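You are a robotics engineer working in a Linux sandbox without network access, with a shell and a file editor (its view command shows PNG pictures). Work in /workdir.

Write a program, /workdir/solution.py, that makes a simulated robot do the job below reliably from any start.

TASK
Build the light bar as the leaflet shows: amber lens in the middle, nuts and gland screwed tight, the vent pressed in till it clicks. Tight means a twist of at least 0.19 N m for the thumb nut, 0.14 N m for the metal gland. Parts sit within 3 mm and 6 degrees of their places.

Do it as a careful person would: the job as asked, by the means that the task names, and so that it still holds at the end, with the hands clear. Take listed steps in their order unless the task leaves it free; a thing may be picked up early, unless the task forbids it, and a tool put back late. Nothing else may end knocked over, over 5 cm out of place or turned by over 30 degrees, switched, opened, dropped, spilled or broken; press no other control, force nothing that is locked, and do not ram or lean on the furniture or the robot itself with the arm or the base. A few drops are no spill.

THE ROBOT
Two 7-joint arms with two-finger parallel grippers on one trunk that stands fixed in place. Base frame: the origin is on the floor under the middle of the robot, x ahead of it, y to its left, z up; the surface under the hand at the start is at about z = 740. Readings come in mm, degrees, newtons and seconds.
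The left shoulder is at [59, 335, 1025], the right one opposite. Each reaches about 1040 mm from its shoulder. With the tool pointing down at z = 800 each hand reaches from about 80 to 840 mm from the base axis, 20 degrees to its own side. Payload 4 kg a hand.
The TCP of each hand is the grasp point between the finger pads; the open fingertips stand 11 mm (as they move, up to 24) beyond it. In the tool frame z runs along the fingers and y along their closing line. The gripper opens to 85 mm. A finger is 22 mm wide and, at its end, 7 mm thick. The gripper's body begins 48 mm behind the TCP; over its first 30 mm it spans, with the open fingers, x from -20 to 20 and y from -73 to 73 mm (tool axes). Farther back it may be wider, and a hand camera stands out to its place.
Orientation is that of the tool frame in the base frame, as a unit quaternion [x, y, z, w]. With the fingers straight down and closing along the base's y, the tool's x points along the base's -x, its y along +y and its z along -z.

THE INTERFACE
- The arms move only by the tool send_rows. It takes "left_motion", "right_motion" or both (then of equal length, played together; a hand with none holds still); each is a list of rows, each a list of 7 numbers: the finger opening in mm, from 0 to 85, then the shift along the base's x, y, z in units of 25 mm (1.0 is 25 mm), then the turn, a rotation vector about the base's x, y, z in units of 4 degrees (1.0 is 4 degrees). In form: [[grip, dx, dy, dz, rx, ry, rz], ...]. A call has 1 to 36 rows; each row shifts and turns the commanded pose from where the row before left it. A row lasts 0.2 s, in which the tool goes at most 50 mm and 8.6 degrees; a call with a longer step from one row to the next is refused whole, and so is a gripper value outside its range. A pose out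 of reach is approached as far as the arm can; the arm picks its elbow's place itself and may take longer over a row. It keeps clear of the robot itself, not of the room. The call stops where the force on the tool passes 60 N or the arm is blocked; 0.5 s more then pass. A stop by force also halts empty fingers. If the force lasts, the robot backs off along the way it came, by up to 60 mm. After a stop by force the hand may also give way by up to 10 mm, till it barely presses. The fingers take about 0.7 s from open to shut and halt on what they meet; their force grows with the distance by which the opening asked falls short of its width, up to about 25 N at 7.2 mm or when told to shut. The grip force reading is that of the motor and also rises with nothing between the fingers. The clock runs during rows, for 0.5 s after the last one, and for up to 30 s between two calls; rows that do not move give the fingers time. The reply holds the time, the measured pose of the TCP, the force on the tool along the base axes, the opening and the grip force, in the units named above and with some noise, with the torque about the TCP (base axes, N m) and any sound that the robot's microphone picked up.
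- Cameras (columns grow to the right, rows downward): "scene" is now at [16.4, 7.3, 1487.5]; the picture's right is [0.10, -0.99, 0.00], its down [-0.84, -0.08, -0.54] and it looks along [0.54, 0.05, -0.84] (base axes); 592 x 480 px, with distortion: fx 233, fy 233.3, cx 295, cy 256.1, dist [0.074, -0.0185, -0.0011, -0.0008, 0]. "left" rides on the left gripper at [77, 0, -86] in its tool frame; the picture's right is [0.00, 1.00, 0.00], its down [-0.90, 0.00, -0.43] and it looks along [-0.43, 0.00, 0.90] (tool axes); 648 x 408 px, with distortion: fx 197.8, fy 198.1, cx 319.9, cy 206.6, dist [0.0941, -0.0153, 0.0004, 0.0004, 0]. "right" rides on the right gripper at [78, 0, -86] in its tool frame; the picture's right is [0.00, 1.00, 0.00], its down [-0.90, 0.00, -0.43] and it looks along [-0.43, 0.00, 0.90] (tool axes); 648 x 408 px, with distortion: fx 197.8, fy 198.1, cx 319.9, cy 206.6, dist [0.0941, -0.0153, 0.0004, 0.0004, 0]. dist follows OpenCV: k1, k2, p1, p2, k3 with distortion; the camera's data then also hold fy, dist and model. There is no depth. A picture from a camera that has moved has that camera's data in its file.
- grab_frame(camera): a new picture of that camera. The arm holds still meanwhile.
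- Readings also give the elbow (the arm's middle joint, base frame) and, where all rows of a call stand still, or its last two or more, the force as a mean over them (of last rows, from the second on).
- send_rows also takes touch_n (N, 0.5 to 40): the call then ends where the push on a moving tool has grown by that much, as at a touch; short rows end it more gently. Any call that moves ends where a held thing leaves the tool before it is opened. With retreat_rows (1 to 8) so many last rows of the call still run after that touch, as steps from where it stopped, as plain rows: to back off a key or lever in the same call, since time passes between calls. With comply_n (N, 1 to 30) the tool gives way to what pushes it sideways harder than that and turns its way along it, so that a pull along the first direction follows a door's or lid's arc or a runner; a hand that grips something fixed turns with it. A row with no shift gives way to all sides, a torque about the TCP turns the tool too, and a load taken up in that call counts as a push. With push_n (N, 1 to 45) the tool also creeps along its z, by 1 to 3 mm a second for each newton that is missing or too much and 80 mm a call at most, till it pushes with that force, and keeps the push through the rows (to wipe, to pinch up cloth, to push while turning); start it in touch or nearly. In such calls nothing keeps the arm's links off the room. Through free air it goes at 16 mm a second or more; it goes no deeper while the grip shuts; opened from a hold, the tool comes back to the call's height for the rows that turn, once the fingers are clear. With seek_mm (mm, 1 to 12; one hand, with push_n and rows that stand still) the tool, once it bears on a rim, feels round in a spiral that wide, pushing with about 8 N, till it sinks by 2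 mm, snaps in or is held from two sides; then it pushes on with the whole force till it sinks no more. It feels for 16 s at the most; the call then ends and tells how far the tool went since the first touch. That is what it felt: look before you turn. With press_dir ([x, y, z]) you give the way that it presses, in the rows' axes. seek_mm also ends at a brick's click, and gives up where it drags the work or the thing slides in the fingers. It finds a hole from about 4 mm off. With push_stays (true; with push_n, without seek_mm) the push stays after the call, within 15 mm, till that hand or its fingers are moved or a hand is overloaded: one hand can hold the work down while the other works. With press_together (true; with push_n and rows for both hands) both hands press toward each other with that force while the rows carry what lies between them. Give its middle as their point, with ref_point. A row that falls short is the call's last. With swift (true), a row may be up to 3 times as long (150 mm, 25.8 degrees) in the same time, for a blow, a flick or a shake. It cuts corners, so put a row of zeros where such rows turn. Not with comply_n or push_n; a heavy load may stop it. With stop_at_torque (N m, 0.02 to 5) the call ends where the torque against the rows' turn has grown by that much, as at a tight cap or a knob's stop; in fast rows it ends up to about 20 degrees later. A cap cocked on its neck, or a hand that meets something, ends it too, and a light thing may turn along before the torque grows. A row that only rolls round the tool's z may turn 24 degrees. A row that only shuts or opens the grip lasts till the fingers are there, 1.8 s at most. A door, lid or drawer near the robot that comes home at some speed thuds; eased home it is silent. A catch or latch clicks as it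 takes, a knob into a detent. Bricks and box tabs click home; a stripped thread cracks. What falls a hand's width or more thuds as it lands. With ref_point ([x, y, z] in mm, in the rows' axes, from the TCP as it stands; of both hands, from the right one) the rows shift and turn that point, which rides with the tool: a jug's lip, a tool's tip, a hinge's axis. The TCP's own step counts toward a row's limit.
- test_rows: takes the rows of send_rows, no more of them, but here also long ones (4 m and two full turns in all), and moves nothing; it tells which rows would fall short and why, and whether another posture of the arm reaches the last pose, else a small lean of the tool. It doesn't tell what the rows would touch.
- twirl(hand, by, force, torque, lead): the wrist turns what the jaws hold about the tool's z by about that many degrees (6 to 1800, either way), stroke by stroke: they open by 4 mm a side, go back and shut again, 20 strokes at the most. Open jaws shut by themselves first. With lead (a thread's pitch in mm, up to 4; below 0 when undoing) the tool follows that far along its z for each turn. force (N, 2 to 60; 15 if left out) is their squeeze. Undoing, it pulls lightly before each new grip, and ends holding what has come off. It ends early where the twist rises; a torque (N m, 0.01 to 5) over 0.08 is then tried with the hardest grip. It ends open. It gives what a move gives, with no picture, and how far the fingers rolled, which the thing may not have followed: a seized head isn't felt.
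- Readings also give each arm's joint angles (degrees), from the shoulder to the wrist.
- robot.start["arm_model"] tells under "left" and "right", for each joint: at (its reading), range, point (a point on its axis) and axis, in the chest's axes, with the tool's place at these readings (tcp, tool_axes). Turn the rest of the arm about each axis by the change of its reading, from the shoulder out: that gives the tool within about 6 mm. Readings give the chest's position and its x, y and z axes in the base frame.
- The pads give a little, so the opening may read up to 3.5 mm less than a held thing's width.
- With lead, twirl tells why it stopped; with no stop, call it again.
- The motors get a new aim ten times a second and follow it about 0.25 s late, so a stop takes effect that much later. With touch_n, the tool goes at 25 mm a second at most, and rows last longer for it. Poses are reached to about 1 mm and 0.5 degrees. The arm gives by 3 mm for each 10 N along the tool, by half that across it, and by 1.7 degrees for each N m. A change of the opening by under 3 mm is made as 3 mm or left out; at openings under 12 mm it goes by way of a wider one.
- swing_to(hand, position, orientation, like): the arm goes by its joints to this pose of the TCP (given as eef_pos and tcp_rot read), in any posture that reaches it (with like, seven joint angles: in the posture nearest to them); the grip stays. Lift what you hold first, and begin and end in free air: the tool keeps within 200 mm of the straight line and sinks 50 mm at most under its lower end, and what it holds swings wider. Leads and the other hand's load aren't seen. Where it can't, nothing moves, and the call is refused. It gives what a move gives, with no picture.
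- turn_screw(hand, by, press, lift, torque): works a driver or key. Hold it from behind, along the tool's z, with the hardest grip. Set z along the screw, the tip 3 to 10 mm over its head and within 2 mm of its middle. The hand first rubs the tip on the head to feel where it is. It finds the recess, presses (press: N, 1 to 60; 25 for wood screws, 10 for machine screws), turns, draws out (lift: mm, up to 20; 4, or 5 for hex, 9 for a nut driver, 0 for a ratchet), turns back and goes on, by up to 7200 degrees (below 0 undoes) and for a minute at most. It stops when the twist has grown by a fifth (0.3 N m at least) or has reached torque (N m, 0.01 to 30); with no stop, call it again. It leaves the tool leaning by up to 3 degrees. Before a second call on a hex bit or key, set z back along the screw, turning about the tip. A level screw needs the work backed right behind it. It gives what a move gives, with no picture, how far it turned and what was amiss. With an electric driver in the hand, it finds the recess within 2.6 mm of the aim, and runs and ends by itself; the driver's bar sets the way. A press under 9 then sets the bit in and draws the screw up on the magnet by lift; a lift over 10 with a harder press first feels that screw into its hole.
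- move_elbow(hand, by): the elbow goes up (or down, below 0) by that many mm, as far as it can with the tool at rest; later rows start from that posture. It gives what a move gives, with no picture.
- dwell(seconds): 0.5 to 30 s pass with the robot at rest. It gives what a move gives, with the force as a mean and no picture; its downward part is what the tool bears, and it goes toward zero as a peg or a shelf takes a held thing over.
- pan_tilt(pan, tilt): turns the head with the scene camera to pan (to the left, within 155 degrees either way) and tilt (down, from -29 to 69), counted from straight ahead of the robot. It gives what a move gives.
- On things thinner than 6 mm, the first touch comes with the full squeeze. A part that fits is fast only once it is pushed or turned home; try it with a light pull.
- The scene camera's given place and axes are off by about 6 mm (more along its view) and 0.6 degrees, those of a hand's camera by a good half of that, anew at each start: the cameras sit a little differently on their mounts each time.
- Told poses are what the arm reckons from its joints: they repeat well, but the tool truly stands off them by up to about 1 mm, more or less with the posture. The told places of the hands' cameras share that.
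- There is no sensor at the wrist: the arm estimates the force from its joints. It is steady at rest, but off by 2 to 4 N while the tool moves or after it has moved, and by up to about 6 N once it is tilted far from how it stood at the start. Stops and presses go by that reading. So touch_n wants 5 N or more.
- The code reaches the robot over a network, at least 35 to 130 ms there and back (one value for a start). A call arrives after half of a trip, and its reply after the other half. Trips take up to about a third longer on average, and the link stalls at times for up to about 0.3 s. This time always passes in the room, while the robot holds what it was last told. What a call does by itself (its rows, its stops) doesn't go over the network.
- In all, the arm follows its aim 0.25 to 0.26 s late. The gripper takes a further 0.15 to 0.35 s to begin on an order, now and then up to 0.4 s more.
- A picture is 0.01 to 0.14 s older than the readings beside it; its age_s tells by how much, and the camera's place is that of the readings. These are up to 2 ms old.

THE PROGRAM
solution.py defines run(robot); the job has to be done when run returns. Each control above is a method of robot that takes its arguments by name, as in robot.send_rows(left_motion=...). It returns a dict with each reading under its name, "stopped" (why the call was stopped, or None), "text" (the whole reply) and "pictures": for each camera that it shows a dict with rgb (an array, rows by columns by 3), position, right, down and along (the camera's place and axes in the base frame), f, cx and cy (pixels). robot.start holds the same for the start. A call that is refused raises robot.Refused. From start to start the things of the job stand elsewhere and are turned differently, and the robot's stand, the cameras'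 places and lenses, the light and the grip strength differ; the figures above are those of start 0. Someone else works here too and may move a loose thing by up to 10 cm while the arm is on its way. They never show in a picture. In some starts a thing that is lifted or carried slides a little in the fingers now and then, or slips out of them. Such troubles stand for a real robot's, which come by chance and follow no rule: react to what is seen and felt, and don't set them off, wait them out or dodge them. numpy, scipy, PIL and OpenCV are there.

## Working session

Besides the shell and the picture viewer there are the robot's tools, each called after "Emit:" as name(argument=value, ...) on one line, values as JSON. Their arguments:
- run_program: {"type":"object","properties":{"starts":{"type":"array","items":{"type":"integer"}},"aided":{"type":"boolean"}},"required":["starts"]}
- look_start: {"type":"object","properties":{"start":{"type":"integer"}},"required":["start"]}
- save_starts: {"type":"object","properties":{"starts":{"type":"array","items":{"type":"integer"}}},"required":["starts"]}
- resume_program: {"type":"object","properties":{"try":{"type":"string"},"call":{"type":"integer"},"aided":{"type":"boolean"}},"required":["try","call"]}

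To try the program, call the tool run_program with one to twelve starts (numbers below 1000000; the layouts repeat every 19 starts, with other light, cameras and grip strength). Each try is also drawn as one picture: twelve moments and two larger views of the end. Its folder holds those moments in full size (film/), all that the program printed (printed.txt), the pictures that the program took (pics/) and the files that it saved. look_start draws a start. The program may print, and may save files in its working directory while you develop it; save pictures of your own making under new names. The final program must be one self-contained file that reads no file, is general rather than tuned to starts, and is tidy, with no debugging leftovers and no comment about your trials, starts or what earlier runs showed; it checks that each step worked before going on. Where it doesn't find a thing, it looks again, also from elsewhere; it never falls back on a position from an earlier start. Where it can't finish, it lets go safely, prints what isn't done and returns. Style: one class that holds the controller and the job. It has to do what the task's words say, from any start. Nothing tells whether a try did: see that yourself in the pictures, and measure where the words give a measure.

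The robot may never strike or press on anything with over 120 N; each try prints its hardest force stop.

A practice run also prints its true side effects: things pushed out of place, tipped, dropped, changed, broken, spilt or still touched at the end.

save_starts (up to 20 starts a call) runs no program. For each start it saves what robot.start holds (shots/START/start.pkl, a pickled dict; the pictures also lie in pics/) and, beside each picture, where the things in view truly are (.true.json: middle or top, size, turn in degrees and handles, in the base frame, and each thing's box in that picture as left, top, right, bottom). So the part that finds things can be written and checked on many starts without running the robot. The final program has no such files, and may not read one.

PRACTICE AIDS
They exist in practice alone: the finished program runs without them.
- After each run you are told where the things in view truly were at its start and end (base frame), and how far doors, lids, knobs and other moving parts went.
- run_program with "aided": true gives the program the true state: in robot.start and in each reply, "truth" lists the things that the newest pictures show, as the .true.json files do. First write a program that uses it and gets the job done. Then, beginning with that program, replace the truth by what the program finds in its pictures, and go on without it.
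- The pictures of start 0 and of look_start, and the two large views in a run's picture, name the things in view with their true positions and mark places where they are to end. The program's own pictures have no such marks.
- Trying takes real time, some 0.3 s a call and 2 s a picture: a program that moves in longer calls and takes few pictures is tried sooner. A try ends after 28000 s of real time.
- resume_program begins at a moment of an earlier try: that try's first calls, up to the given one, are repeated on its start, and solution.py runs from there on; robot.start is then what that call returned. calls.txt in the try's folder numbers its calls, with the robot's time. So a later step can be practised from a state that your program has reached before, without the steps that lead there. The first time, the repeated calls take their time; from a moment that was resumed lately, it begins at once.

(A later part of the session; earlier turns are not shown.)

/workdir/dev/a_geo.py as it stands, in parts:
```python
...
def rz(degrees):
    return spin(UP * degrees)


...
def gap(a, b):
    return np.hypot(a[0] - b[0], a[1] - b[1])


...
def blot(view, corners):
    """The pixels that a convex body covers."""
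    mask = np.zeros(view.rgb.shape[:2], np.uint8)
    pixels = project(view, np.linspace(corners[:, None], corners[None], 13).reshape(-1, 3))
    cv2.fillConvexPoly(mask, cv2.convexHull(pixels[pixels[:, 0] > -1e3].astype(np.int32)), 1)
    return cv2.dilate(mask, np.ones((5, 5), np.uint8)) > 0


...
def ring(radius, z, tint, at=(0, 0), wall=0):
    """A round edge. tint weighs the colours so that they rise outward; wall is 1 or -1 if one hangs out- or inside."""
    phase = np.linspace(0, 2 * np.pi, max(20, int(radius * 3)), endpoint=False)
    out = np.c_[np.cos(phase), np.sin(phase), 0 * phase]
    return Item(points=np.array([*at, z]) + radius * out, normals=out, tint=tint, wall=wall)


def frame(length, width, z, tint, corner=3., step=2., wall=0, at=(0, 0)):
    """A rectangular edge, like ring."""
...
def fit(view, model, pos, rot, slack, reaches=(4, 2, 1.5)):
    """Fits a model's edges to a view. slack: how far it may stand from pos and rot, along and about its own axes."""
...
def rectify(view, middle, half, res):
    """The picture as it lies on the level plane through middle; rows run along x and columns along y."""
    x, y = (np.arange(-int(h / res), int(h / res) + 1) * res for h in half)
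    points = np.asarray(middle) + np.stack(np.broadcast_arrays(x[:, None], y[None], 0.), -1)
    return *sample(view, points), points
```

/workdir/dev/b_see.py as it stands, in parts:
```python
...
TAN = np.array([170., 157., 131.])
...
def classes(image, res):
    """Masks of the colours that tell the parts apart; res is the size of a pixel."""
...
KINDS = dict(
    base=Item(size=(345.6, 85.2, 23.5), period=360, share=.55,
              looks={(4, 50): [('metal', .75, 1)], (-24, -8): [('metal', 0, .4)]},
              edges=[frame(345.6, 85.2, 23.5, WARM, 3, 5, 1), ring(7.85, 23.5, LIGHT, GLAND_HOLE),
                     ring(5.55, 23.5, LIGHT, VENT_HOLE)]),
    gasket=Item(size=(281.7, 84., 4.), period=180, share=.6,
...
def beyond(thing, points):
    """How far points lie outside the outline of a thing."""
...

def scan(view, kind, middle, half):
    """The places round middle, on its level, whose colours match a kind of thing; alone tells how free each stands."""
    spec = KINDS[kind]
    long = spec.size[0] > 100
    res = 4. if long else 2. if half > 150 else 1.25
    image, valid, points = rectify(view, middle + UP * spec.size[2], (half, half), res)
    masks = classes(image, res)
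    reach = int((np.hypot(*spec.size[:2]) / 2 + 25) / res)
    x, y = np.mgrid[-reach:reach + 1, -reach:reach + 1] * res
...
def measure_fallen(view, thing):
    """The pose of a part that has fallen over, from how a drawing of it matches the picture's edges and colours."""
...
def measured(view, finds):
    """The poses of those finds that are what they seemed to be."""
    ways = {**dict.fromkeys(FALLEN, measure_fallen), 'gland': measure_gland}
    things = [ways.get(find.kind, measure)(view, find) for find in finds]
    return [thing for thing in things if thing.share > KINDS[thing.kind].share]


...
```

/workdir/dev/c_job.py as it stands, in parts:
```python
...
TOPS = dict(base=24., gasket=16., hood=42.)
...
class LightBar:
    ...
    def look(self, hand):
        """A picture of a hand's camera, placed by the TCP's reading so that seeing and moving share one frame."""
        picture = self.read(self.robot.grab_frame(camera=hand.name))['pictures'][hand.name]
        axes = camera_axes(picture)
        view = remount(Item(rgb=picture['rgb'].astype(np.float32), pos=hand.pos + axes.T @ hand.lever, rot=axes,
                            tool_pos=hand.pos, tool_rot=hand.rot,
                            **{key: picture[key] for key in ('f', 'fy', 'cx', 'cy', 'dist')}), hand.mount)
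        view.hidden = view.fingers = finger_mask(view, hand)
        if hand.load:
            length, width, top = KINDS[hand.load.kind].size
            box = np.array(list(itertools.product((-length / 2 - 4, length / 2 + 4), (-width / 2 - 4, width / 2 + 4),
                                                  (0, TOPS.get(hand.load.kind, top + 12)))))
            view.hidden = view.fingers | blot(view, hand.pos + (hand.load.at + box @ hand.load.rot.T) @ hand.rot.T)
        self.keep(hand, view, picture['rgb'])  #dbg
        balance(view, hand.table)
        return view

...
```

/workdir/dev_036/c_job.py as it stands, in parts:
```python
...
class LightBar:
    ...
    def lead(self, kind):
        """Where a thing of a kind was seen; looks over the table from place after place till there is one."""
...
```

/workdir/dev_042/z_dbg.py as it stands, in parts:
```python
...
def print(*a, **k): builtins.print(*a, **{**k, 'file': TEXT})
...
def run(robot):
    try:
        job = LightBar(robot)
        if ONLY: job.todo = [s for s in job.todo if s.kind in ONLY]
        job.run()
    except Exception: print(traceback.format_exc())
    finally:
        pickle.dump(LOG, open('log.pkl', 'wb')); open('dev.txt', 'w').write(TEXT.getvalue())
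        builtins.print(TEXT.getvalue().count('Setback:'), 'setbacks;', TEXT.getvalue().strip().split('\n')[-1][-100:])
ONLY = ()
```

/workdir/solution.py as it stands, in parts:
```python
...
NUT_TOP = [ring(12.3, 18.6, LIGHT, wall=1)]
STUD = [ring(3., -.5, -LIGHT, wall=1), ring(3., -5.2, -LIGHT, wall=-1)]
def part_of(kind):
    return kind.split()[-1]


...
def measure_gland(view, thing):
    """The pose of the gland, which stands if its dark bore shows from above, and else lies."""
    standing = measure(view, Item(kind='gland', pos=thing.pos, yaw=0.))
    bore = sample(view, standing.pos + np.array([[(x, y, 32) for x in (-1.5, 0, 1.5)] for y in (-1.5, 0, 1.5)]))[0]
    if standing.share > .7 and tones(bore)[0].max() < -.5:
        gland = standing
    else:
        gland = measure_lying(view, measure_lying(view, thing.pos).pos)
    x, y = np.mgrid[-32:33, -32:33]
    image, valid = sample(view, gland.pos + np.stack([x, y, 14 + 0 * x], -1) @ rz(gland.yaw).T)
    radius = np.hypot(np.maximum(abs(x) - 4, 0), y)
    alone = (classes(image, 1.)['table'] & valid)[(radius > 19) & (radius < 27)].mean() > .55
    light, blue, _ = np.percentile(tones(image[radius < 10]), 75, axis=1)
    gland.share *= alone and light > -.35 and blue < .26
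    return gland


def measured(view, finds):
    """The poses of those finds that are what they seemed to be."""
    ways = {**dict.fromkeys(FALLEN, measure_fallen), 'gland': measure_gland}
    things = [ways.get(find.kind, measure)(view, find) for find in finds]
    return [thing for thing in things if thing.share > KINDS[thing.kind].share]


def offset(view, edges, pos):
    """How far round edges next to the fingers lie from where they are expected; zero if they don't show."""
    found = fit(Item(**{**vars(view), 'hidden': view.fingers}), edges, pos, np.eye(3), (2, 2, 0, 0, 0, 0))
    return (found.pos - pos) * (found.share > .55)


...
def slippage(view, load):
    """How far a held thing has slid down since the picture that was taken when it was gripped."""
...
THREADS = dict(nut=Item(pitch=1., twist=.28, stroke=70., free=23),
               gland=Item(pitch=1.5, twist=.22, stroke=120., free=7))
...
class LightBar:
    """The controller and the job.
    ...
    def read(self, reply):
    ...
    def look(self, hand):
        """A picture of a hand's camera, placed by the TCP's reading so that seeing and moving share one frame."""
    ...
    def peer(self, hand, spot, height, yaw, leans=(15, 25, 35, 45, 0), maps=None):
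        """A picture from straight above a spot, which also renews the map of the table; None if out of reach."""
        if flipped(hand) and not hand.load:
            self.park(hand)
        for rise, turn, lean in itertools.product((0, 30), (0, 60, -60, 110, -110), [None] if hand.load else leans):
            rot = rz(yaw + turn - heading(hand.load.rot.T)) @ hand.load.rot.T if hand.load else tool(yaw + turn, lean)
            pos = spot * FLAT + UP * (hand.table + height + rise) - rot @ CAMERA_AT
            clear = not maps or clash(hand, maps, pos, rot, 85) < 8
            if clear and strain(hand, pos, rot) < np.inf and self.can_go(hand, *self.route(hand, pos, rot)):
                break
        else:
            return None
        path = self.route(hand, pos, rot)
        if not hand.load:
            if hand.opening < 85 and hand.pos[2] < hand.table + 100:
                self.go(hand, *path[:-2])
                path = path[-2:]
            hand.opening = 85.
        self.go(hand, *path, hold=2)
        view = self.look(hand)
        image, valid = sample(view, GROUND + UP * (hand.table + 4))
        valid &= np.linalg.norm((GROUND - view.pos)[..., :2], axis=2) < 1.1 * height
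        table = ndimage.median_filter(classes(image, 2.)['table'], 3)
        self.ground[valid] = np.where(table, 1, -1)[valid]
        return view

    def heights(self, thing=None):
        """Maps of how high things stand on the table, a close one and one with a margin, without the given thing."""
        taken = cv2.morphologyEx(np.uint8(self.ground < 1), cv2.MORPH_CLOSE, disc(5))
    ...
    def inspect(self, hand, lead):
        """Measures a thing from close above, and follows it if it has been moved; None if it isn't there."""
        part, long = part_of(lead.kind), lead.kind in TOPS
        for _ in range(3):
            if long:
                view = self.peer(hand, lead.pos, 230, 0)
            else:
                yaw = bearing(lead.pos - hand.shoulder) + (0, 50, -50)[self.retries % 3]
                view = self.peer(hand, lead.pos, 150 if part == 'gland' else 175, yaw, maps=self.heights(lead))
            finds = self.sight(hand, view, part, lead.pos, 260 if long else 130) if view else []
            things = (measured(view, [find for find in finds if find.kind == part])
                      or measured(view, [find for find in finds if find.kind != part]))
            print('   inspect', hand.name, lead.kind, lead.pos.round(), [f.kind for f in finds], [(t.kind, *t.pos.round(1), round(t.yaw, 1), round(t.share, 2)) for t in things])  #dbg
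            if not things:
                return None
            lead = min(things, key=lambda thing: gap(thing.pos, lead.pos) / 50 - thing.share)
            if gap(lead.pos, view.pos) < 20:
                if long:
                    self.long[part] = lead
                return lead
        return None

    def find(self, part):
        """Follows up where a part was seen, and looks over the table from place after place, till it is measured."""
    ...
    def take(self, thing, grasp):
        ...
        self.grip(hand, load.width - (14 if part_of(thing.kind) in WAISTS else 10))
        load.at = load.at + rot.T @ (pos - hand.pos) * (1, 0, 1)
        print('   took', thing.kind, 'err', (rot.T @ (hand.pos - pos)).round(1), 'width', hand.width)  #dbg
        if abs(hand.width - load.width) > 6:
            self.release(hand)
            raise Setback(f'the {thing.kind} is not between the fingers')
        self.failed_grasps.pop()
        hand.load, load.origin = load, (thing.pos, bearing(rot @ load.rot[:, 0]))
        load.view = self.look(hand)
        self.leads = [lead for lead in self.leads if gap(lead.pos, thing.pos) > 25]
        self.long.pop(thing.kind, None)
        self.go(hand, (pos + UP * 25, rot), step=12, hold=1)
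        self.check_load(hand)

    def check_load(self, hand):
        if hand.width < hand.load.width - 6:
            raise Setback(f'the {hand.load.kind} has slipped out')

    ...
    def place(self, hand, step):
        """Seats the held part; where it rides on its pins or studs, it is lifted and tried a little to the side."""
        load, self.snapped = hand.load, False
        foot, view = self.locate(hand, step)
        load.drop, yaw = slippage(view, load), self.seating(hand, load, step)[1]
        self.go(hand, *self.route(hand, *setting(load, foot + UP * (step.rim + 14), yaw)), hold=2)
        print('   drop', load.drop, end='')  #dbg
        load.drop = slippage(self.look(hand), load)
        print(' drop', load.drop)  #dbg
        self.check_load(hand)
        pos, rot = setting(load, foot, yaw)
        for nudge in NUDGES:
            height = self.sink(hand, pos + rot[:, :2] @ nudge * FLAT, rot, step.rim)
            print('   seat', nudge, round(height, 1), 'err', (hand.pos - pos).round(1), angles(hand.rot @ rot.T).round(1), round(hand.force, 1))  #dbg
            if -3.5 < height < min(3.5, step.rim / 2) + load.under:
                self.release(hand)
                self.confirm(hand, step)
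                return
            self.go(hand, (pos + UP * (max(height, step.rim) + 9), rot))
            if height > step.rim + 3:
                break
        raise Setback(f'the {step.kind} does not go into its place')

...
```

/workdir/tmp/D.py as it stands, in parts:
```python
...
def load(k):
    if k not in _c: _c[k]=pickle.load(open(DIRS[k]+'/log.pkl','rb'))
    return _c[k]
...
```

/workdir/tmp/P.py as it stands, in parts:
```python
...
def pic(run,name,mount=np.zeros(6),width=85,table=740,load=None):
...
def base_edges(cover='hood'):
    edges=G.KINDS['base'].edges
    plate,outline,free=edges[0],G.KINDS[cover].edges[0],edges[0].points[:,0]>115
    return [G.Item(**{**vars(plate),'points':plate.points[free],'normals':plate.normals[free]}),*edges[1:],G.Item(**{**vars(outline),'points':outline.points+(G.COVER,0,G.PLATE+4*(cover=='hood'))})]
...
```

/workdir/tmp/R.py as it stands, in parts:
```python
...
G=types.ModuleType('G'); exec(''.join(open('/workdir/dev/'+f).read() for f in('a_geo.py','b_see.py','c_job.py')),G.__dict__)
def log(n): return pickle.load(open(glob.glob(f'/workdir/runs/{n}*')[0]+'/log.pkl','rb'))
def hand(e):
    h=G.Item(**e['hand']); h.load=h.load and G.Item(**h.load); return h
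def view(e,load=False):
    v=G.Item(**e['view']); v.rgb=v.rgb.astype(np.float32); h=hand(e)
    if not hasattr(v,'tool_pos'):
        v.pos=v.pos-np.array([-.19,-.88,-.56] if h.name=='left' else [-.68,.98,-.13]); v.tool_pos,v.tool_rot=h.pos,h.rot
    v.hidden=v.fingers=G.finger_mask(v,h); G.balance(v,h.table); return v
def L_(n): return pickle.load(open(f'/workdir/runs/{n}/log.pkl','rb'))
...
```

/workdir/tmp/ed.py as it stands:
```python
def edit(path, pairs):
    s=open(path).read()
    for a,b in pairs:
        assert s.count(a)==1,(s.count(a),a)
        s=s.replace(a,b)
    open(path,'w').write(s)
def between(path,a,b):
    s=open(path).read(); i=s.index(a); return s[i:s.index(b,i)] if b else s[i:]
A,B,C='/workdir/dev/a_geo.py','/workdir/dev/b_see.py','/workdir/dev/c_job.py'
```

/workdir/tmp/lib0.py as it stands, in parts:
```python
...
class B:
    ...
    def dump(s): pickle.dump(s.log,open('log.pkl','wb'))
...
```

```bash
cd /workdir && cp -r dev dev_045 && cd tmp && cat > e1.py <<'E'
from ed import *
edit(B,[('''def scan(view, kind, middle, half):''','''def corners(kind, margin, top):
    """The corners of a box round a thing, in its own frame."""
    x, y = np.array(KINDS[kind].size[:2]) / 2 + margin
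    return np.array(list(itertools.product((-x, x), (-y, y), (0, top))))


def without(view, base):
    """The view with the base painted over in the table's colour, so that a part close by it stands out."""
    mask = blot(view, base.pos + corners('base', 0, TOPS['base']) @ rz(base.yaw).T)
    return Item(**{**vars(view), 'rgb': np.where(mask[..., None], np.float32(TAN), view.rgb)})


def scan(view, kind, middle, half):''')])
edit(C,[('''            length, width, top = KINDS[hand.load.kind].size
            box = np.array(list(itertools.product((-length / 2 - 4, length / 2 + 4), (-width / 2 - 4, width / 2 + 4),
                                                  (0, TOPS.get(hand.load.kind, top + 12)))))
''','''            box = corners(hand.load.kind, 4, TOPS.get(hand.load.kind, KINDS[hand.load.kind].size[2] + 12))
''')])
E
python3 e1.py; cat > t3.py <<'E'
from P import *
run='045_start100'
names=sorted((int(p.split('/')[-1].split('_')[0]),p.split('/')[-1][:-4]) for p in glob.glob(f'/workdir/runs/{run}/pics/*t.png'))
M={'left':np.array([-1.97,4.25,-2.7,0,.01,.08]),'right':np.zeros(6)}
v=pic(run,'852_left',M['left'])
print(v.pos)
best=max((G.fit(v,base_edges(),np.array([x,y,740.]),G.rz(a),(8,8,.3,0,0,3),(8,4,1.5)) for x in(620,) for y in(10,20,30) for a in(-88,-90,-92)),key=lambda f:f.share)
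print(best.pos,best.yaw,best.share)
base=G.Item(kind='base',pos=best.pos,yaw=best.yaw)
for i,n in names:
    if i<850: continue
    v=pic(run,n,M[n.split('_')[1]]); out=[]
    close=v.pos[2]<1000
    for w in (v,G.without(v,base)):
        finds=[f for k in('nut','lying nut','upturned nut') for f in G.scan(w,k,v.pos*G.FLAT+G.UP*740,130 if close else 300) if G.beyond(base,f.pos)>0]
        out.append(([(f.kind[:3],*f.pos[:2].round(),round(f.alone,2)) for f in finds],[(t.kind[:3],*t.pos[:2].round(1),round(t.share,2)) for t in G.measured(w,finds)] if close else ''))
    print(n,v.pos.round(),*out,sep='\n     ')
E
python3 t3.py | cut -c1-330
```

```text
[617.42 134.88 979.06]
[614.6   23.97 740.58] -91.87039043960503 0.8760683760683761
852_left
     [617. 135. 979.]
     ([('lyi', 503.0, 53.0, 0.73), ('lyi', 502.0, 26.0, 0.72), ('lyi', 684.0, 178.0, 0.57), ('upt', 682.0, 180.0, 0.55), ('upt', 506.0, 51.0, 0.68), ('upt', 506.0, 28.0, 0.67)], [])
     ([('lyi', 503.0, 53.0, 0.73), ('lyi', 678.0, 179.0, 0.95), ('lyi', 502.0, 26.0, 0.72), ('upt', 682.0, 180.0, 0.91), ('upt', 506.0, 51.0, 0.68), ('upt', 506.0, 28.0, 0.67)], [])
855_left
     [617. 134. 934.]
     ([('lyi', 539.0, 56.0, 0.9), ('lyi', 506.0, 28.0, 0.75), ('lyi', 578.0, 202.0, 0.69), ('lyi', 513.0, 55.0, 0.75), ('upt', 507.0, 24.0, 0.8)], [])
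     ([('lyi', 539.0, 56.0, 0.9), ('lyi', 506.0, 28.0, 0.75), ('lyi', 513.0, 55.0, 0.75), ('upt', 507.0, 24.0, 0.8)], [])
864_left
     [645. 177. 916.]
     ([('lyi', 678.0, 178.0, 0.66), ('upt', 682.0, 179.0, 0.7)], [])
     ([('lyi', 678.0, 178.0, 0.94), ('upt', 681.0, 179.0, 0.91)], [('upt', 681.3, 179.7, 0.95)])
868_right
     [ 560. -450. 1071.]
     ([('nut', 400.0, -626.0, 0.32)], '')
     ([('nut', 400.0, -626.0, 0.32)], '')
871_right
     [ 390. -221. 1071.]
     ([('nut', 486.0, 5.0, 0.77), ('nut', 484.0, -24.0, 0.76), ('nut', 482.0, -58.0, 0.58), ('lyi', 488.0, 8.0, 0.79), ('lyi', 486.0, -19.0, 0.78), ('lyi', 484.0, -60.0, 0.64), ('lyi', 458.0, 55.0, 0.78), ('lyi', 522.0, -67.0, 0.87), ('upt', 458.0, 53.0, 0.76), ('upt', 482.0, -65.0, 0.6)], '')
     ([('nut', 486.0, 5.0, 0.77), ('nut', 484.0, -24.0, 0.76), ('nut', 482.0, -58.0, 0.58), ('lyi', 488.0, 8.0, 0.79), ('lyi', 486.0, -19.0, 0.78), ('lyi', 484.0, -60.0, 0.64), ('lyi', 458.0, 55.0, 0.78), ('lyi', 522.0, -67.0, 0.87), ('upt', 458.0, 53.0, 0.76), ('upt', 482.0, -65.0, 0.6)], '')
876_left
     [ 392.  226. 1072.]
     ([('nut', 494.0, 57.0, 0.65), ('lyi', 497.0, 54.0, 0.7), ('lyi', 494.0, 20.0, 0.77), ('lyi', 492.0, -16.0, 0.79), ('lyi', 455.0, -57.0, 0.82), ('lyi', 536.0, 56.0, 0.9), ('lyi', 468.0, 60.0, 0.88), ('upt', 456.0, -56.0, 0.82), ('upt', 500.0, 60.0, 0.65)], '')
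     ([('nut', 494.0, 57.0, 0.65), ('lyi', 497.0, 54.0, 0.7), ('lyi', 494.0, 20.0, 0.77), ('lyi', 492.0, -16.0, 0.79), ('lyi', 455.0, -57.0, 0.82), ('lyi', 536.0, 56.0, 0.9), ('lyi', 684.0, 180.0, 0.99), ('lyi', 468.0, 60.0, 0.88), ('upt', 456.0, -56.0, 0.82), ('upt', 500.0, 60.0, 0.65)], '')
880_right
     [486.  -4. 916.]
     ([('nut', 489.0, -16.0, 0.77), ('nut', 491.0, 26.0, 0.69), ('nut', 395.0, 30.0, 0.29), ('lyi', 490.0, 4.0, 0.78), ('lyi', 486.0, -59.0, 0.71), ('lyi', 489.0, -20.0, 0.78), ('lyi', 494.0, 50.0, 0.68), ('lyi', 488.0, -36.0, 0.74), ('lyi', 524.0, -66.0, 0.9), ('lyi', 455.0, -62.0, 0.89), ('upt', 493.0, 49.0, 0.65), ('upt', 486
     ([('nut', 489.0, -16.0, 0.77), ('nut', 491.0, 26.0, 0.69), ('nut', 395.0, 30.0, 0.29), ('lyi', 490.0, 4.0, 0.78), ('lyi', 486.0, -59.0, 0.71), ('lyi', 489.0, -20.0, 0.78), ('lyi', 494.0, 50.0, 0.68), ('lyi', 488.0, -36.0, 0.74), ('lyi', 524.0, -66.0, 0.9), ('lyi', 455.0, -62.0, 0.89), ('upt', 493.0, 49.0, 0.65), ('upt', 486
884_left
     [526.  57. 917.]
     ([('lyi', 496.0, -5.0, 0.86), ('lyi', 499.0, 51.0, 0.7), ('lyi', 498.0, 19.0, 0.73), ('lyi', 528.0, -63.0, 0.77), ('lyi', 406.0, 41.0, 0.7), ('upt', 499.0, 50.0, 0.66), ('upt', 528.0, -60.0, 0.78), ('upt', 492.0, -1.0, 0.79), ('upt', 406.0, 35.0, 0.69), ('upt', 493.0, 23.0, 0.69)], [])
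     ([('lyi', 496.0, -5.0, 0.86), ('lyi', 499.0, 51.0, 0.7), ('lyi', 498.0, 19.0, 0.73), ('lyi', 528.0, -63.0, 0.77), ('lyi', 406.0, 41.0, 0.7), ('upt', 499.0, 50.0, 0.66), ('upt', 528.0, -60.0, 0.78), ('upt', 492.0, -1.0, 0.79), ('upt', 406.0, 35.0, 0.69), ('upt', 493.0, 23.0, 0.69)], [])
887_left
     [462.  62. 918.]
     ([('nut', 491.0, -10.0, 0.77), ('nut', 490.0, -26.0, 0.72), ('nut', 494.0, 33.0, 0.66), ('nut', 401.0, 1.0, 0.34), ('lyi', 497.0, 51.0, 0.72), ('lyi', 494.0, 4.0, 0.78), ('lyi', 492.0, -21.0, 0.78), ('lyi', 456.0, -58.0, 0.81), ('lyi', 524.0, -60.0, 0.81), ('upt', 497.0, 50.0, 0.69), ('upt', 455.0, -56.0, 0.81), ('upt', 523
     ([('nut', 491.0, -10.0, 0.77), ('nut', 490.0, -26.0, 0.72), ('nut', 494.0, 33.0, 0.66), ('nut', 401.0, 1.0, 0.34), ('lyi', 497.0, 51.0, 0.72), ('lyi', 494.0, 4.0, 0.78), ('lyi', 492.0, -21.0, 0.78), ('lyi', 456.0, -58.0, 0.81), ('lyi', 524.0, -60.0, 0.81), ('upt', 497.0, 50.0, 0.69), ('upt', 455.0, -56.0, 0.81), ('upt', 523
891_right
     [482. -64. 916.]
     ([('nut', 491.0, 20.0, 0.79), ('nut', 490.0, 2.0, 0.77), ('nut', 487.0, -45.0, 0.75), ('nut', 486.0, -59.0, 0.7), ('lyi', 491.0, 17.0, 0.79), ('lyi', 490.0, -6.0, 0.78), ('lyi', 488.0, -27.0, 0.78), ('lyi', 486.0, -59.0, 0.72), ('upt', 492.0, -58.0, 0.68), ('upt', 496.0, 30.0, 0.77), ('upt', 493.0, -25.0, 0.76), ('upt', 494
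     ([('nut', 491.0, 20.0, 0.79), ('nut', 490.0, 2.0, 0.77), ('nut', 487.0, -45.0, 0.75), ('nut', 486.0, -59.0, 0.7), ('lyi', 491.0, 17.0, 0.79), ('lyi', 490.0, -6.0, 0.78), ('lyi', 488.0, -27.0, 0.78), ('lyi', 486.0, -59.0, 0.72), ('upt', 492.0, -58.0, 0.68), ('upt', 496.0, 30.0, 0.77), ('upt', 493.0, -25.0, 0.76), ('upt', 494
895_left
     [643. 691. 918.]
     ([('nut', 743.0, 709.0, 0.35)], [])
     ([('nut', 743.0, 709.0, 0.35)], [])
899_right
     [454. -56. 915.]
     ([('nut', 486.0, -22.0, 0.77), ('nut', 488.0, 4.0, 0.77), ('nut', 489.0, 28.0, 0.69), ('nut', 484.0, -50.0, 0.63), ('nut', 395.0, -99.0, 0.4), ('lyi', 488.0, -7.0, 0.78), ('lyi', 485.0, -60.0, 0.72), ('lyi', 487.0, -30.0, 0.78), ('lyi', 490.0, 32.0, 0.7), ('upt', 484.0, -58.0, 0.68), ('upt', 492.0, 39.0, 0.64)], [])
     ([('nut', 486.0, -22.0, 0.77), ('nut', 488.0, 4.0, 0.77), ('nut', 489.0, 28.0, 0.69), ('nut', 484.0, -50.0, 0.63), ('nut', 395.0, -99.0, 0.4), ('lyi', 488.0, -7.0, 0.78), ('lyi', 485.0, -60.0, 0.72), ('lyi', 487.0, -30.0, 0.78), ('lyi', 490.0, 32.0, 0.7), ('upt', 484.0, -58.0, 0.68), ('upt', 492.0, 39.0, 0.64)], [])
903_left
     [682. 108. 915.]
     ([], [])
     ([], [])
907_left
     [453. 690. 917.]
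     ([('lyi', 402.0, 588.0, 0.72)], [])
     ([('lyi', 402.0, 588.0, 0.72)], [])
910_left
     [491.  55. 918.]
     ([('lyi', 495.0, 6.0, 0.79), ('lyi', 498.0, 50.0, 0.72), ('lyi', 526.0, -63.0, 0.8), ('lyi', 494.0, -21.0, 0.76), ('upt', 497.0, 49.0, 0.69), ('upt', 525.0, -60.0, 0.8), ('upt', 496.0, -3.0, 0.75), ('upt', 489.0, -15.0, 0.75)], [])
     ([('lyi', 495.0, 6.0, 0.79), ('lyi', 498.0, 50.0, 0.72), ('lyi', 526.0, -63.0, 0.8), ('lyi', 494.0, -21.0, 0.76), ('upt', 497.0, 49.0, 0.69), ('upt', 525.0, -60.0, 0.8), ('upt', 496.0, -3.0, 0.75), ('upt', 489.0, -15.0, 0.75)], [])
913_left
     [681.  54. 915.]
     ([('lyi', 681.0, 175.0, 0.53)], [])
     ([('lyi', 680.0, 175.0, 0.85)], [])
917_right
     [681. -22. 915.]
     ([], [])
     ([], [])
921_left
     [ 557.  476. 1073.]
     ([('nut', 402.0, 400.0, 0.57)], '')
     ([('nut', 402.0, 400.0, 0.57)], '')
924_left
     [398. 393. 919.]
     ([], [])
     ([], [])
927_left
     [ 756.  418. 1074.]
     ([], '')
     ([], '')
931_right
     [ 760. -419. 1070.]
     ([('nut', 944.0, -293.0, 0.23)], '')
     ([('nut', 944.0, -293.0, 0.23)], '')
935_left
     [ 427.  131. 1073.]
     ([('nut', 487.0, -51.0, 0.63), ('nut', 664.0, -94.0, 0.51), ('lyi', 490.0, -57.0, 0.68), ('lyi', 494.0, 3.0, 0.8), ('lyi', 498.0, 51.0, 0.69), ('lyi', 493.0, -22.0, 0.77), ('lyi', 496.0, 27.0, 0.69), ('lyi', 529.0, -64.0, 0.9), ('lyi', 454.0, -59.0, 0.88), ('lyi', 681.0, 187.0, 0.67), ('upt', 492.0, -57.0, 0.62), ('upt', 50
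     ([('nut', 487.0, -51.0, 0.63), ('lyi', 490.0, -57.0, 0.68), ('lyi', 494.0, 3.0, 0.8), ('lyi', 498.0, 51.0, 0.69), ('lyi', 493.0, -22.0, 0.77), ('lyi', 673.0, -99.0, 0.92), ('lyi', 686.0, 181.0, 0.95), ('lyi', 496.0, 27.0, 0.69), ('lyi', 529.0, -64.0, 0.9), ('lyi', 454.0, -59.0, 0.88), ('upt', 492.0, -57.0, 0.62), ('upt', 50
939_right
     [486. -48. 915.]
     ([('nut', 491.0, 8.0, 0.77), ('nut', 492.0, 25.0, 0.61), ('nut', 397.0, -7.0, 0.32), ('lyi', 489.0, -13.0, 0.78), ('lyi', 487.0, -60.0, 0.75), ('lyi', 488.0, -33.0, 0.78), ('lyi', 491.0, 18.0, 0.76), ('lyi', 464.0, 55.0, 0.73), ('upt', 485.0, -59.0, 0.73), ('upt', 495.0, 8.0, 0.76), ('upt', 493.0, -26.0, 0.76), ('upt', 492.
     ([('nut', 491.0, 8.0, 0.77), ('nut', 492.0, 25.0, 0.61), ('nut', 397.0, -7.0, 0.32), ('lyi', 489.0, -13.0, 0.78), ('lyi', 487.0, -60.0, 0.75), ('lyi', 488.0, -33.0, 0.78), ('lyi', 491.0, 18.0, 0.76), ('lyi', 464.0, 55.0, 0.73), ('upt', 485.0, -59.0, 0.73), ('upt', 495.0, 8.0, 0.76), ('upt', 493.0, -26.0, 0.76), ('upt', 492.
942_right
     [662. -94. 916.]
     ([], [])
     ([('nut', 551.0, -65.0, 0.89), ('lyi', 546.0, -63.0, 0.92), ('upt', 542.0, -69.0, 0.79)], [])
945_right
     [515. -63. 916.]
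     ([('nut', 491.0, -30.0, 0.77), ('nut', 494.0, 27.0, 0.63), ('lyi', 492.0, 2.0, 0.78), ('lyi', 488.0, -60.0, 0.73), ('lyi', 490.0, -30.0, 0.77), ('lyi', 494.0, 31.0, 0.64), ('upt', 495.0, 41.0, 0.6), ('upt', 492.0, -60.0, 0.69), ('upt', 496.0, 1.0, 0.76), ('upt', 494.0, -26.0, 0.75), ('upt', 494.0, -37.0, 0.75)], [])
     ([('nut', 491.0, -30.0, 0.77), ('nut', 494.0, 27.0, 0.63), ('lyi', 492.0, 2.0, 0.78), ('lyi', 488.0, -60.0, 0.73), ('lyi', 490.0, -30.0, 0.77), ('lyi', 494.0, 31.0, 0.64), ('upt', 495.0, 41.0, 0.6), ('upt', 492.0, -60.0, 0.69), ('upt', 496.0, 1.0, 0.76), ('upt', 494.0, -26.0, 0.75), ('upt', 494.0, -37.0, 0.75)], [])
950_left
     [678. 183. 918.]
     ([('lyi', 681.0, 180.0, 0.68), ('upt', 681.0, 180.0, 0.64)], [])
     ([('lyi', 681.0, 180.0, 0.91), ('upt', 681.0, 180.0, 0.86)], [])Traceback (most recent call last):
  File "/workdir/tmp/t3.py", line 14, in <module>
    for w in (v,G.without(v,base)):
                ~~~~~~~~~^^^^^^^^
  File "<string>", line 344, in without
  File "<string>", line 95, in blot
cv2.error: OpenCV(4.12.0) /io/opencv/modules/imgproc/src/drawing.cpp:2404: error: (-215:Assertion failed) points.checkVector(2, CV_32S) >= 0 in function 'fillConvexPoly'
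```

```bash
cd /workdir/tmp && cat > e1.py <<'E'
from ed import *
edit(A,[('''    cv2.fillConvexPoly(mask, cv2.convexHull(pixels[pixels[:, 0] > -1e3].astype(np.int32)), 1)
''','''    if len(pixels := pixels[pixels[:, 0] > -1e3]):
        cv2.fillConvexPoly(mask, cv2.convexHull(pixels.astype(np.int32)), 1)
''')])
edit(B,[("corners('base', 0, TOPS['base'])","corners('base', 0, 60)")])
E
python3 e1.py; cat > t3.py <<'E'
from P import *
run='045_start100'
M={'left':np.array([-1.97,4.25,-2.7,0,.01,.08]),'right':np.zeros(6)}
base=G.Item(kind='base',pos=np.array([614.6,23.97,740.]),yaw=-91.87); ims=[]
for n in ('852_left','864_left','913_left','950_left'):
    v=pic(run,n,M[n.split('_')[1]]); row=[]
    for w in (v,G.without(v,base)):
        for k in('upturned nut','lying nut'):
            t=G.measure_fallen(w,G.Item(kind=k,pos=np.array([681,180,740.]),yaw=0.)); print(n,k,t.pos.round(1),t.share.round(2))
        img,valid,p=G.rectify(w,np.array([681,180,746.]),(45,45),.25); row.append(np.clip(img,0,255)[::-1,::-1,::-1])
        row.append(np.repeat(G.classes(img,.25)['table'][::-1,::-1,None],3,2)*255)
    ims.append(np.hstack(row))
cv2.imwrite('a.png',np.vstack(ims).astype(np.uint8))
E
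python3 t3.py
```

```text
852_left upturned nut [681.6 180.6 740. ] 0.73
852_left lying nut [681.  178.8 740. ] 0.6
852_left upturned nut [682.2 180.  740. ] 0.53
852_left lying nut [685.2 176.4 740. ] 0.56
864_left upturned nut [681.6 179.4 740. ] 0.87
864_left lying nut [682.8 178.8 740. ] 0.65
864_left upturned nut [681.6 179.4 740. ] 0.85
864_left lying nut [680.4 178.2 740. ] 0.89
913_left upturned nut [681.6 179.4 740. ] 0.69
913_left lying nut [682.2 173.4 740. ] 0.6
913_left upturned nut [681.6 179.4 740. ] 0.69
913_left lying nut [680.4 175.2 740. ] 0.67
950_left upturned nut [681.6 180.  740. ] 0.8
950_left lying nut [682.8 178.2 740. ] 0.51
950_left upturned nut [681.6 180.  740. ] 0.81
950_left lying nut [679.2 179.4 740. ] 0.55
```

View /workdir/tmp/a.png

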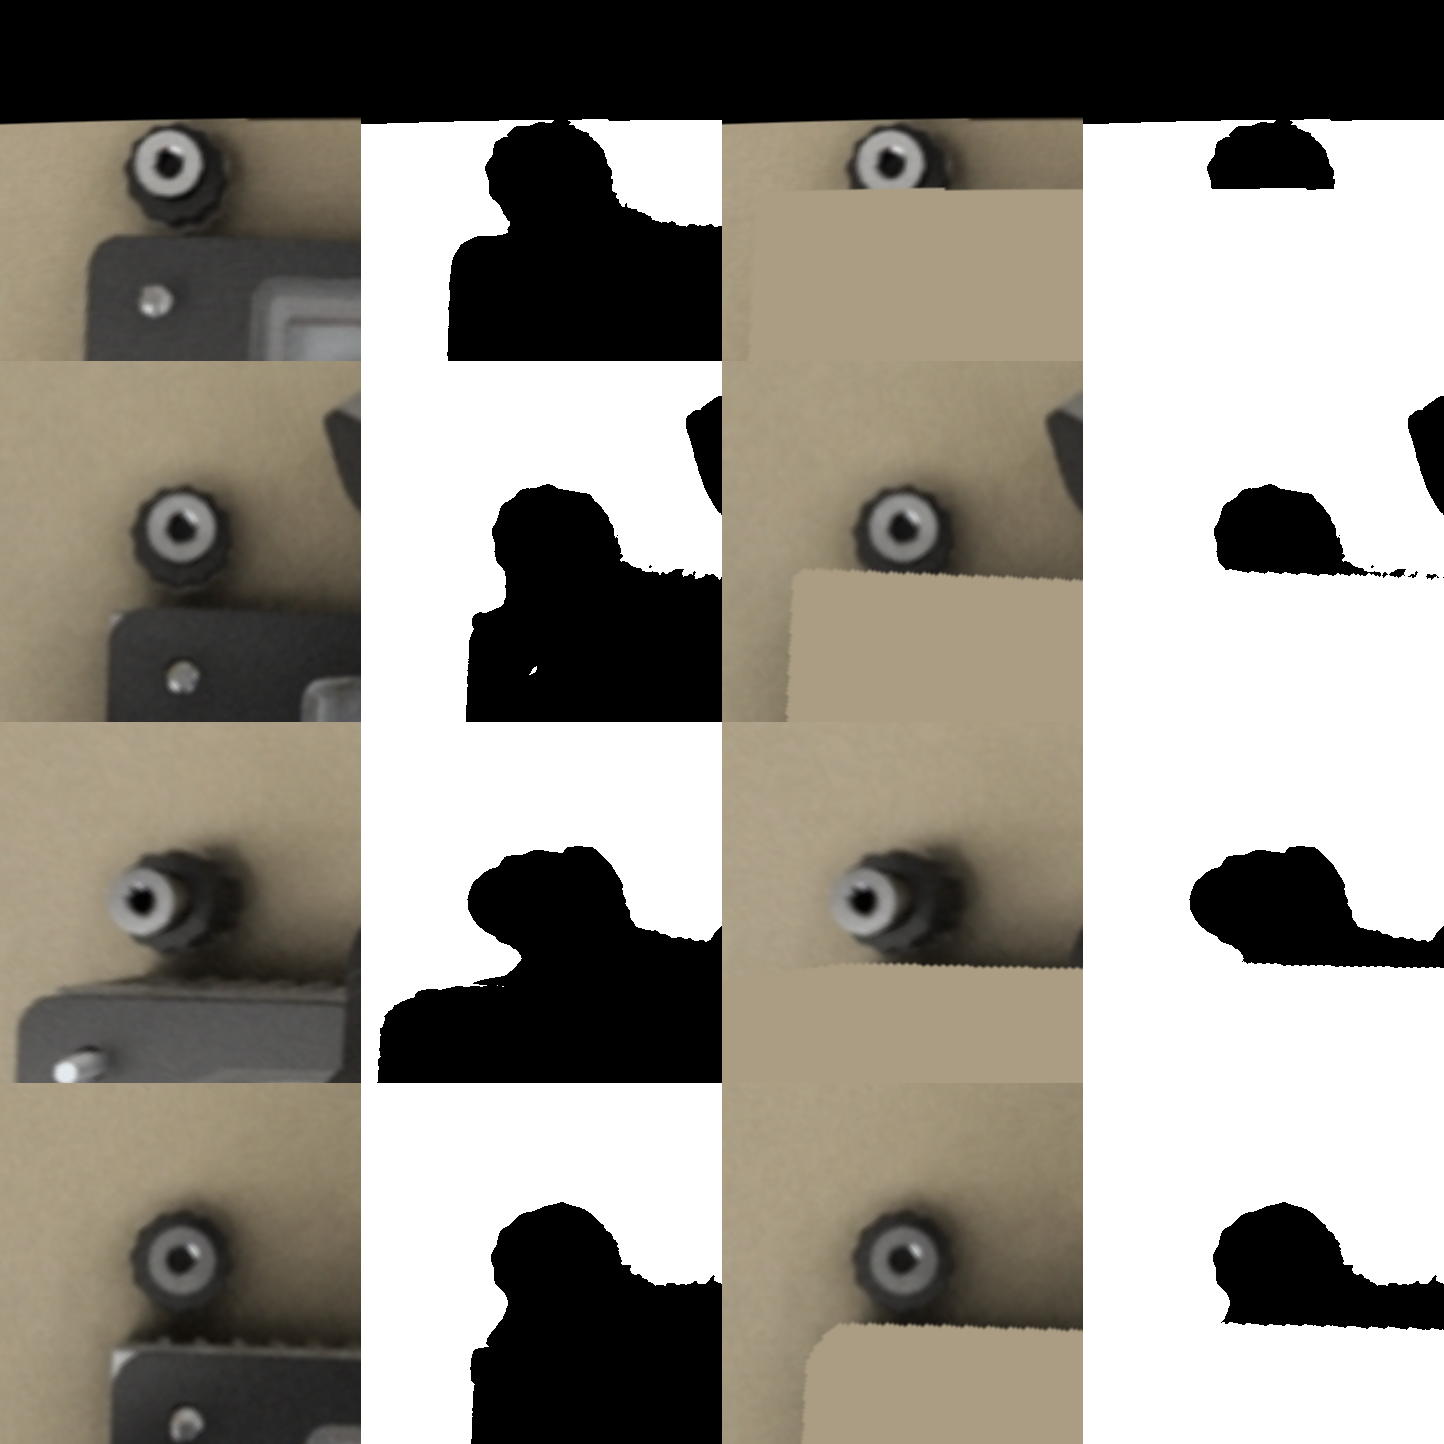

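```bash
cd /workdir && cp dev_045/[abc]_*.py dev/ && cd tmp && ls -d ../runs/*/log.pkl | wc -l && cat > t4.py <<'E'
from P import *
import multiprocessing as mp
runs=[p.split('/')[-2] for p in sorted(glob.glob('/workdir/runs/*/log.pkl'))]
E=[G.ring(6.4,18.8,-G.LIGHT),G.ring(2.8,18.8,G.LIGHT),G.ring(12.3,10,G.LIGHT,wall=1)]
def score(v,tag,base):
    out=[]
    for k in('upturned nut','lying nut'):
      for f in G.scan(v,k,v.pos*G.FLAT+G.UP*740,130):
        if base and G.beyond(base,f.pos)<0: continue
        t=G.measure_fallen(v,f)
        e=G.fit(v,E,f.pos,np.eye(3),(6,6,0,0,0,0),(4,2.5,1.5))
        img=G.rectify(v,t.pos+G.UP*8,(25,25),.5)[0]
        out.append((k,tag,round(float(t.share),2),round(e.share,2),round(G.gap(v.pos,t.pos)),np.clip(img,0,255).astype(np.uint8)[::-1,::-1,::-1].copy(),t.pos,e.pos))
    return out
def work(r):
    out=[]
    try: L=L_(r)
    except Exception: return out
    for i,e in enumerate(L):
        if e['tag']=='inspect' and e['kind']=='nut':
            try: v=view(e)
            except Exception: continue
            out+=score(v,f'{r[:3]}/{r[9:]}/{i}',e.get('base') and G.Item(kind='base',pos=e['base'][0],yaw=e['base'][1]))
    return out
with mp.Pool(2) as p: res=sum(p.map(work,runs),[])
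run='045_start100'; M={'left':np.array([-1.97,4.25,-2.7,0,.01,.08]),'right':np.zeros(6)}
for p in glob.glob(f'/workdir/runs/{run}/pics/*t.png'):
    n=p.split('/')[-1][:-4]
    if int(n.split('_')[0])>850:
        v=pic(run,n,M[n.split('_')[1]])
        if v.pos[2]<950: res+=score(v,'100/'+n,G.Item(kind='base',pos=np.array([614.6,23.97,740.]),yaw=-91.87))
pickle.dump(res,open('nuts.pkl','wb')); print(len(res))
E
time python3 t4.py; cat > t5.py <<'E'
import pickle,cv2,numpy as np,sys
res=[r for r in pickle.load(open('nuts.pkl','rb')) if r[0]==sys.argv[1]]; c=int(sys.argv[2])
res.sort(key=lambda r:-r[c]); ims=[]
for r in res[:90]:
    im=cv2.resize(r[5],(112,112)); cv2.putText(im,f'{r[2]} {r[3]} {r[4]}',(1,11),0,.42,(0,255,0),1); cv2.putText(im,r[1],(1,108),0,.38,(0,255,0),1); ims.append(im)
n=15
while len(ims)%n: ims.append(0*ims[0])
cv2.imwrite('a.png',np.vstack([np.hstack(ims[j:j+n]) for j in range(0,len(ims),n)]))
E
python3 t5.py 'upturned nut' 3
```

```text
139
1590
real	8m1.073s
user	11m49.999s
sys	0m7.377s
```

View /workdir/tmp/a.png

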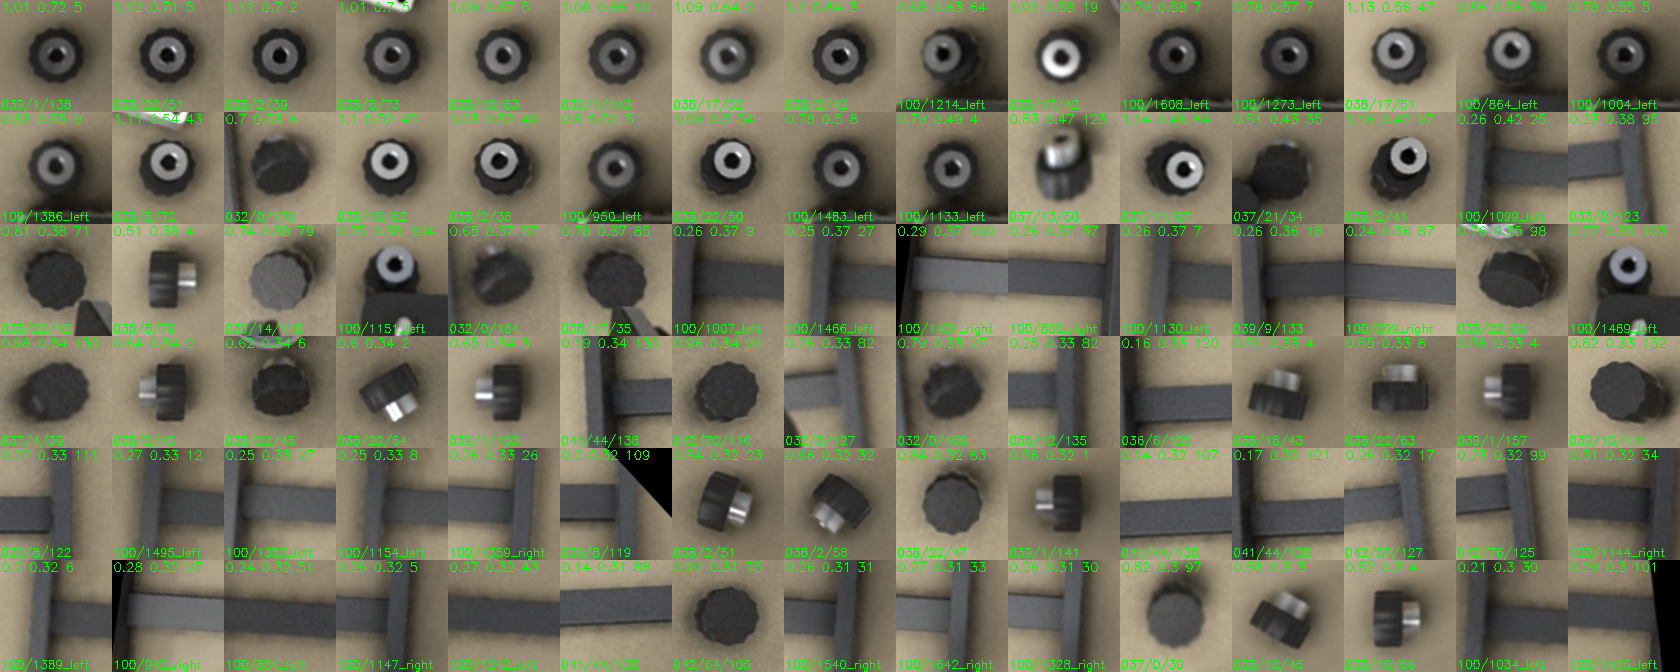

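```bash
cd /workdir/tmp && sed -i 's/res\[:90\]/res[:int(sys.argv[3]):int(sys.argv[4])]/' t5.py && python3 t5.py 'lying nut' 2 240 2
```

```text
(no output)
```

View /workdir/tmp/a.png

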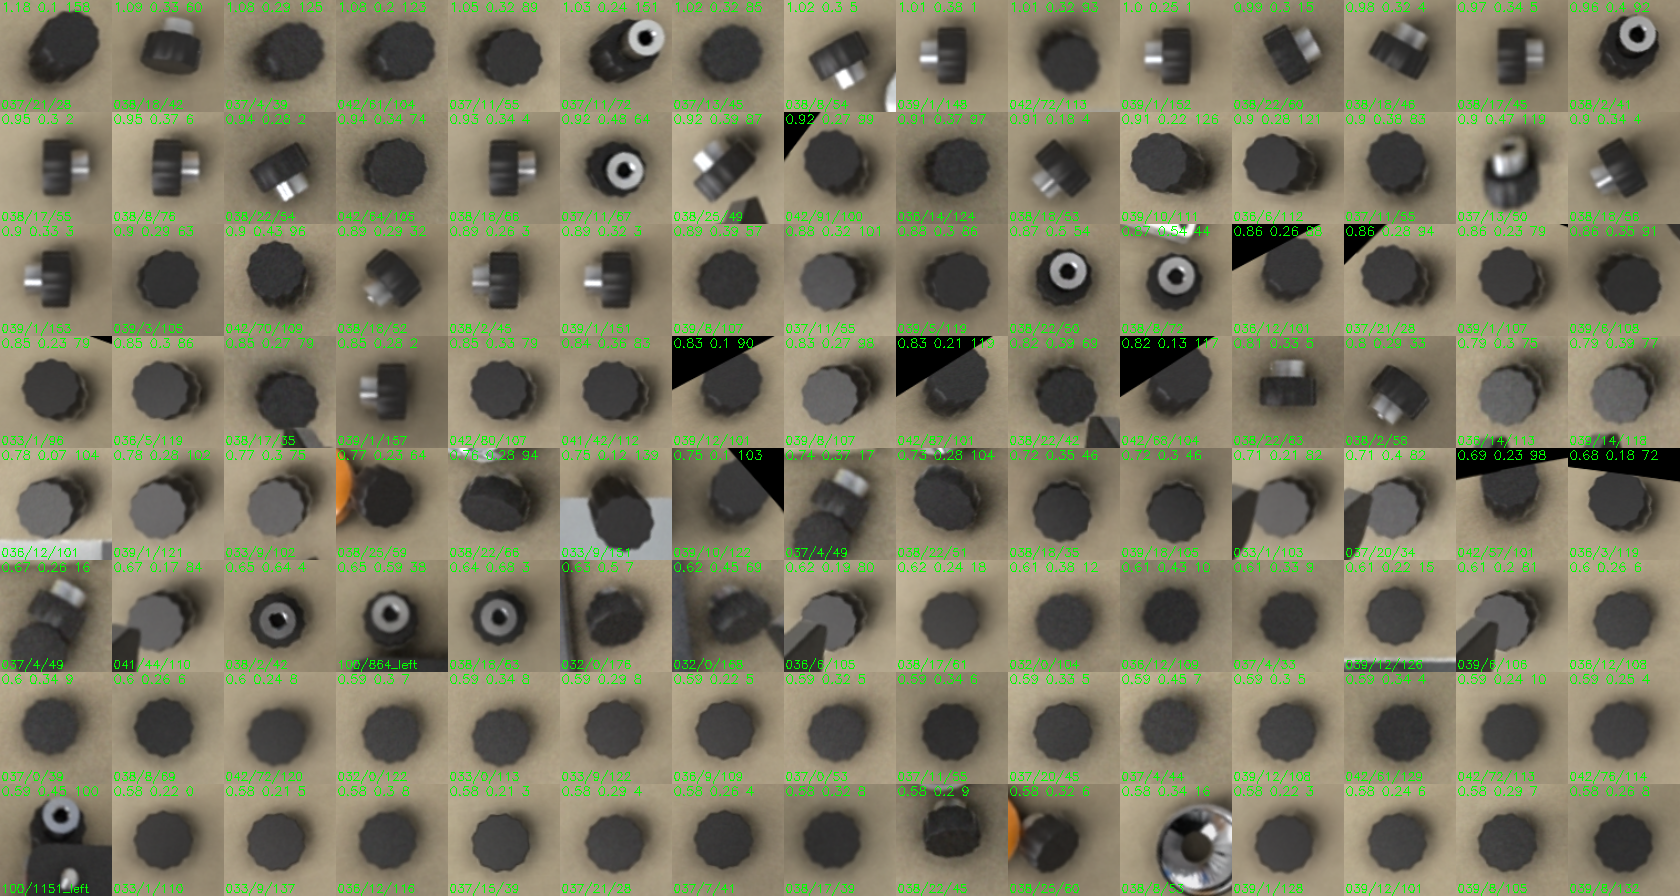

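```bash
cd /workdir/tmp && cat > e1.py <<'E'
from ed import *
edit(B,[('''def measured(view, finds):
    """The poses of those finds that are what they seemed to be."""''','''def measured(view, finds, leeway):
    """The poses of those finds that are what they seemed to be; leeway lets poorer matches pass, as in a shadow."""'''),
('thing.share > KINDS[thing.kind].share]','thing.share > KINDS[thing.kind].share * (1 - leeway)]'),
('    gland.share *= alone and light > -.35 and blue < .26\n','    gland.share *= alone and light > -.35 and blue < (.36 if light > .55 else .26)\n')])
edit(C,[('''        part, long = part_of(lead.kind), lead.kind in TOPS
''','''        part, long, leeway = part_of(lead.kind), lead.kind in TOPS, min(.06 * self.retries, .2)
'''),
('if find.kind == part])','if find.kind == part], leeway)'),('if find.kind != part]))','if find.kind != part], leeway))'),
('''        load.view = self.look(hand)
''','''        load.view = self.look(hand)
        if thing.kind == 'nut':
            load.at += hand.rot.T @ offset(load.view, NUT_TOP, hand.pos + hand.rot @ load.at)
'''),
('''        load.drop = slippage(self.look(hand), load)
        print(' drop', load.drop)  #dbg
        self.check_load(hand)
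''','''        view = self.look(hand)
        load.drop = slippage(view, load)
        print(' drop', load.drop)  #dbg
        self.check_load(hand)
        if step.kind == 'nut':
            foot = foot + offset(view, STUD, foot)
        if step.kind == 'nut' and not self.retries and INJECT and RNG.uniform() < INJECT:  #dbg
            miss = rz(RNG.uniform(0, 360))[:, 0] * RNG.uniform(1.5, 3.2); foot = foot + miss; print('   inject', miss)  #dbg
'''),
('''            if -3.5 < height < min(3.5, step.rim / 2) + load.under:
''','''            if -3.5 < height < min(3.5, step.rim / 2) + load.under:
                if step.kind in THREADS: self.look(hand)  #dbg
''')])
s=open('/workdir/dev/z_dbg.py').read()
s=s.replace("ONLY = ()","ONLY = ()\nINJECT = 0").replace("        job = LightBar(robot)\n","        job = LightBar(robot)\n        global RNG; RNG = np.random.default_rng(int(abs(robot.start['left_eef_pos'][0]) * 10))\n")
open('/workdir/dev/z_dbg.py','w').write(s)
E
python3 e1.py; cd ..; ./build.sh; cat >> solution.py <<'E'
ONLY = ('gasket', 'hood', 'nut', 'gland')
INJECT = .5
E
cat tmp/sum.sh
```

```text
1256 solution.py
#!/bin/bash
# usage: sum.sh RUNNO
for d in $(ls -d /workdir/runs/$1_start* | sort -t t -k3 -n); do echo "== $(basename $d)"; awk '/^STEP/{k=$2} /drop/{ if ($0 !~ /drop 0.0 .* drop 0.0/) print "  "k, $0} /seat \(/{ if ($0 !~ /seat \(0, 0\)/) print "  "k,$0} /heard|FINAL|unflip |Error|Not done|short \[/{print "  "k,$0} /Setback:/{sub(/.*Setback:/,"!"); print "  "k, $0}' $d/dev.txt | tr -s ' ' | cut -c1-${2:-130} | uniq -c | sed 's/^ *1 //' ; done
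```

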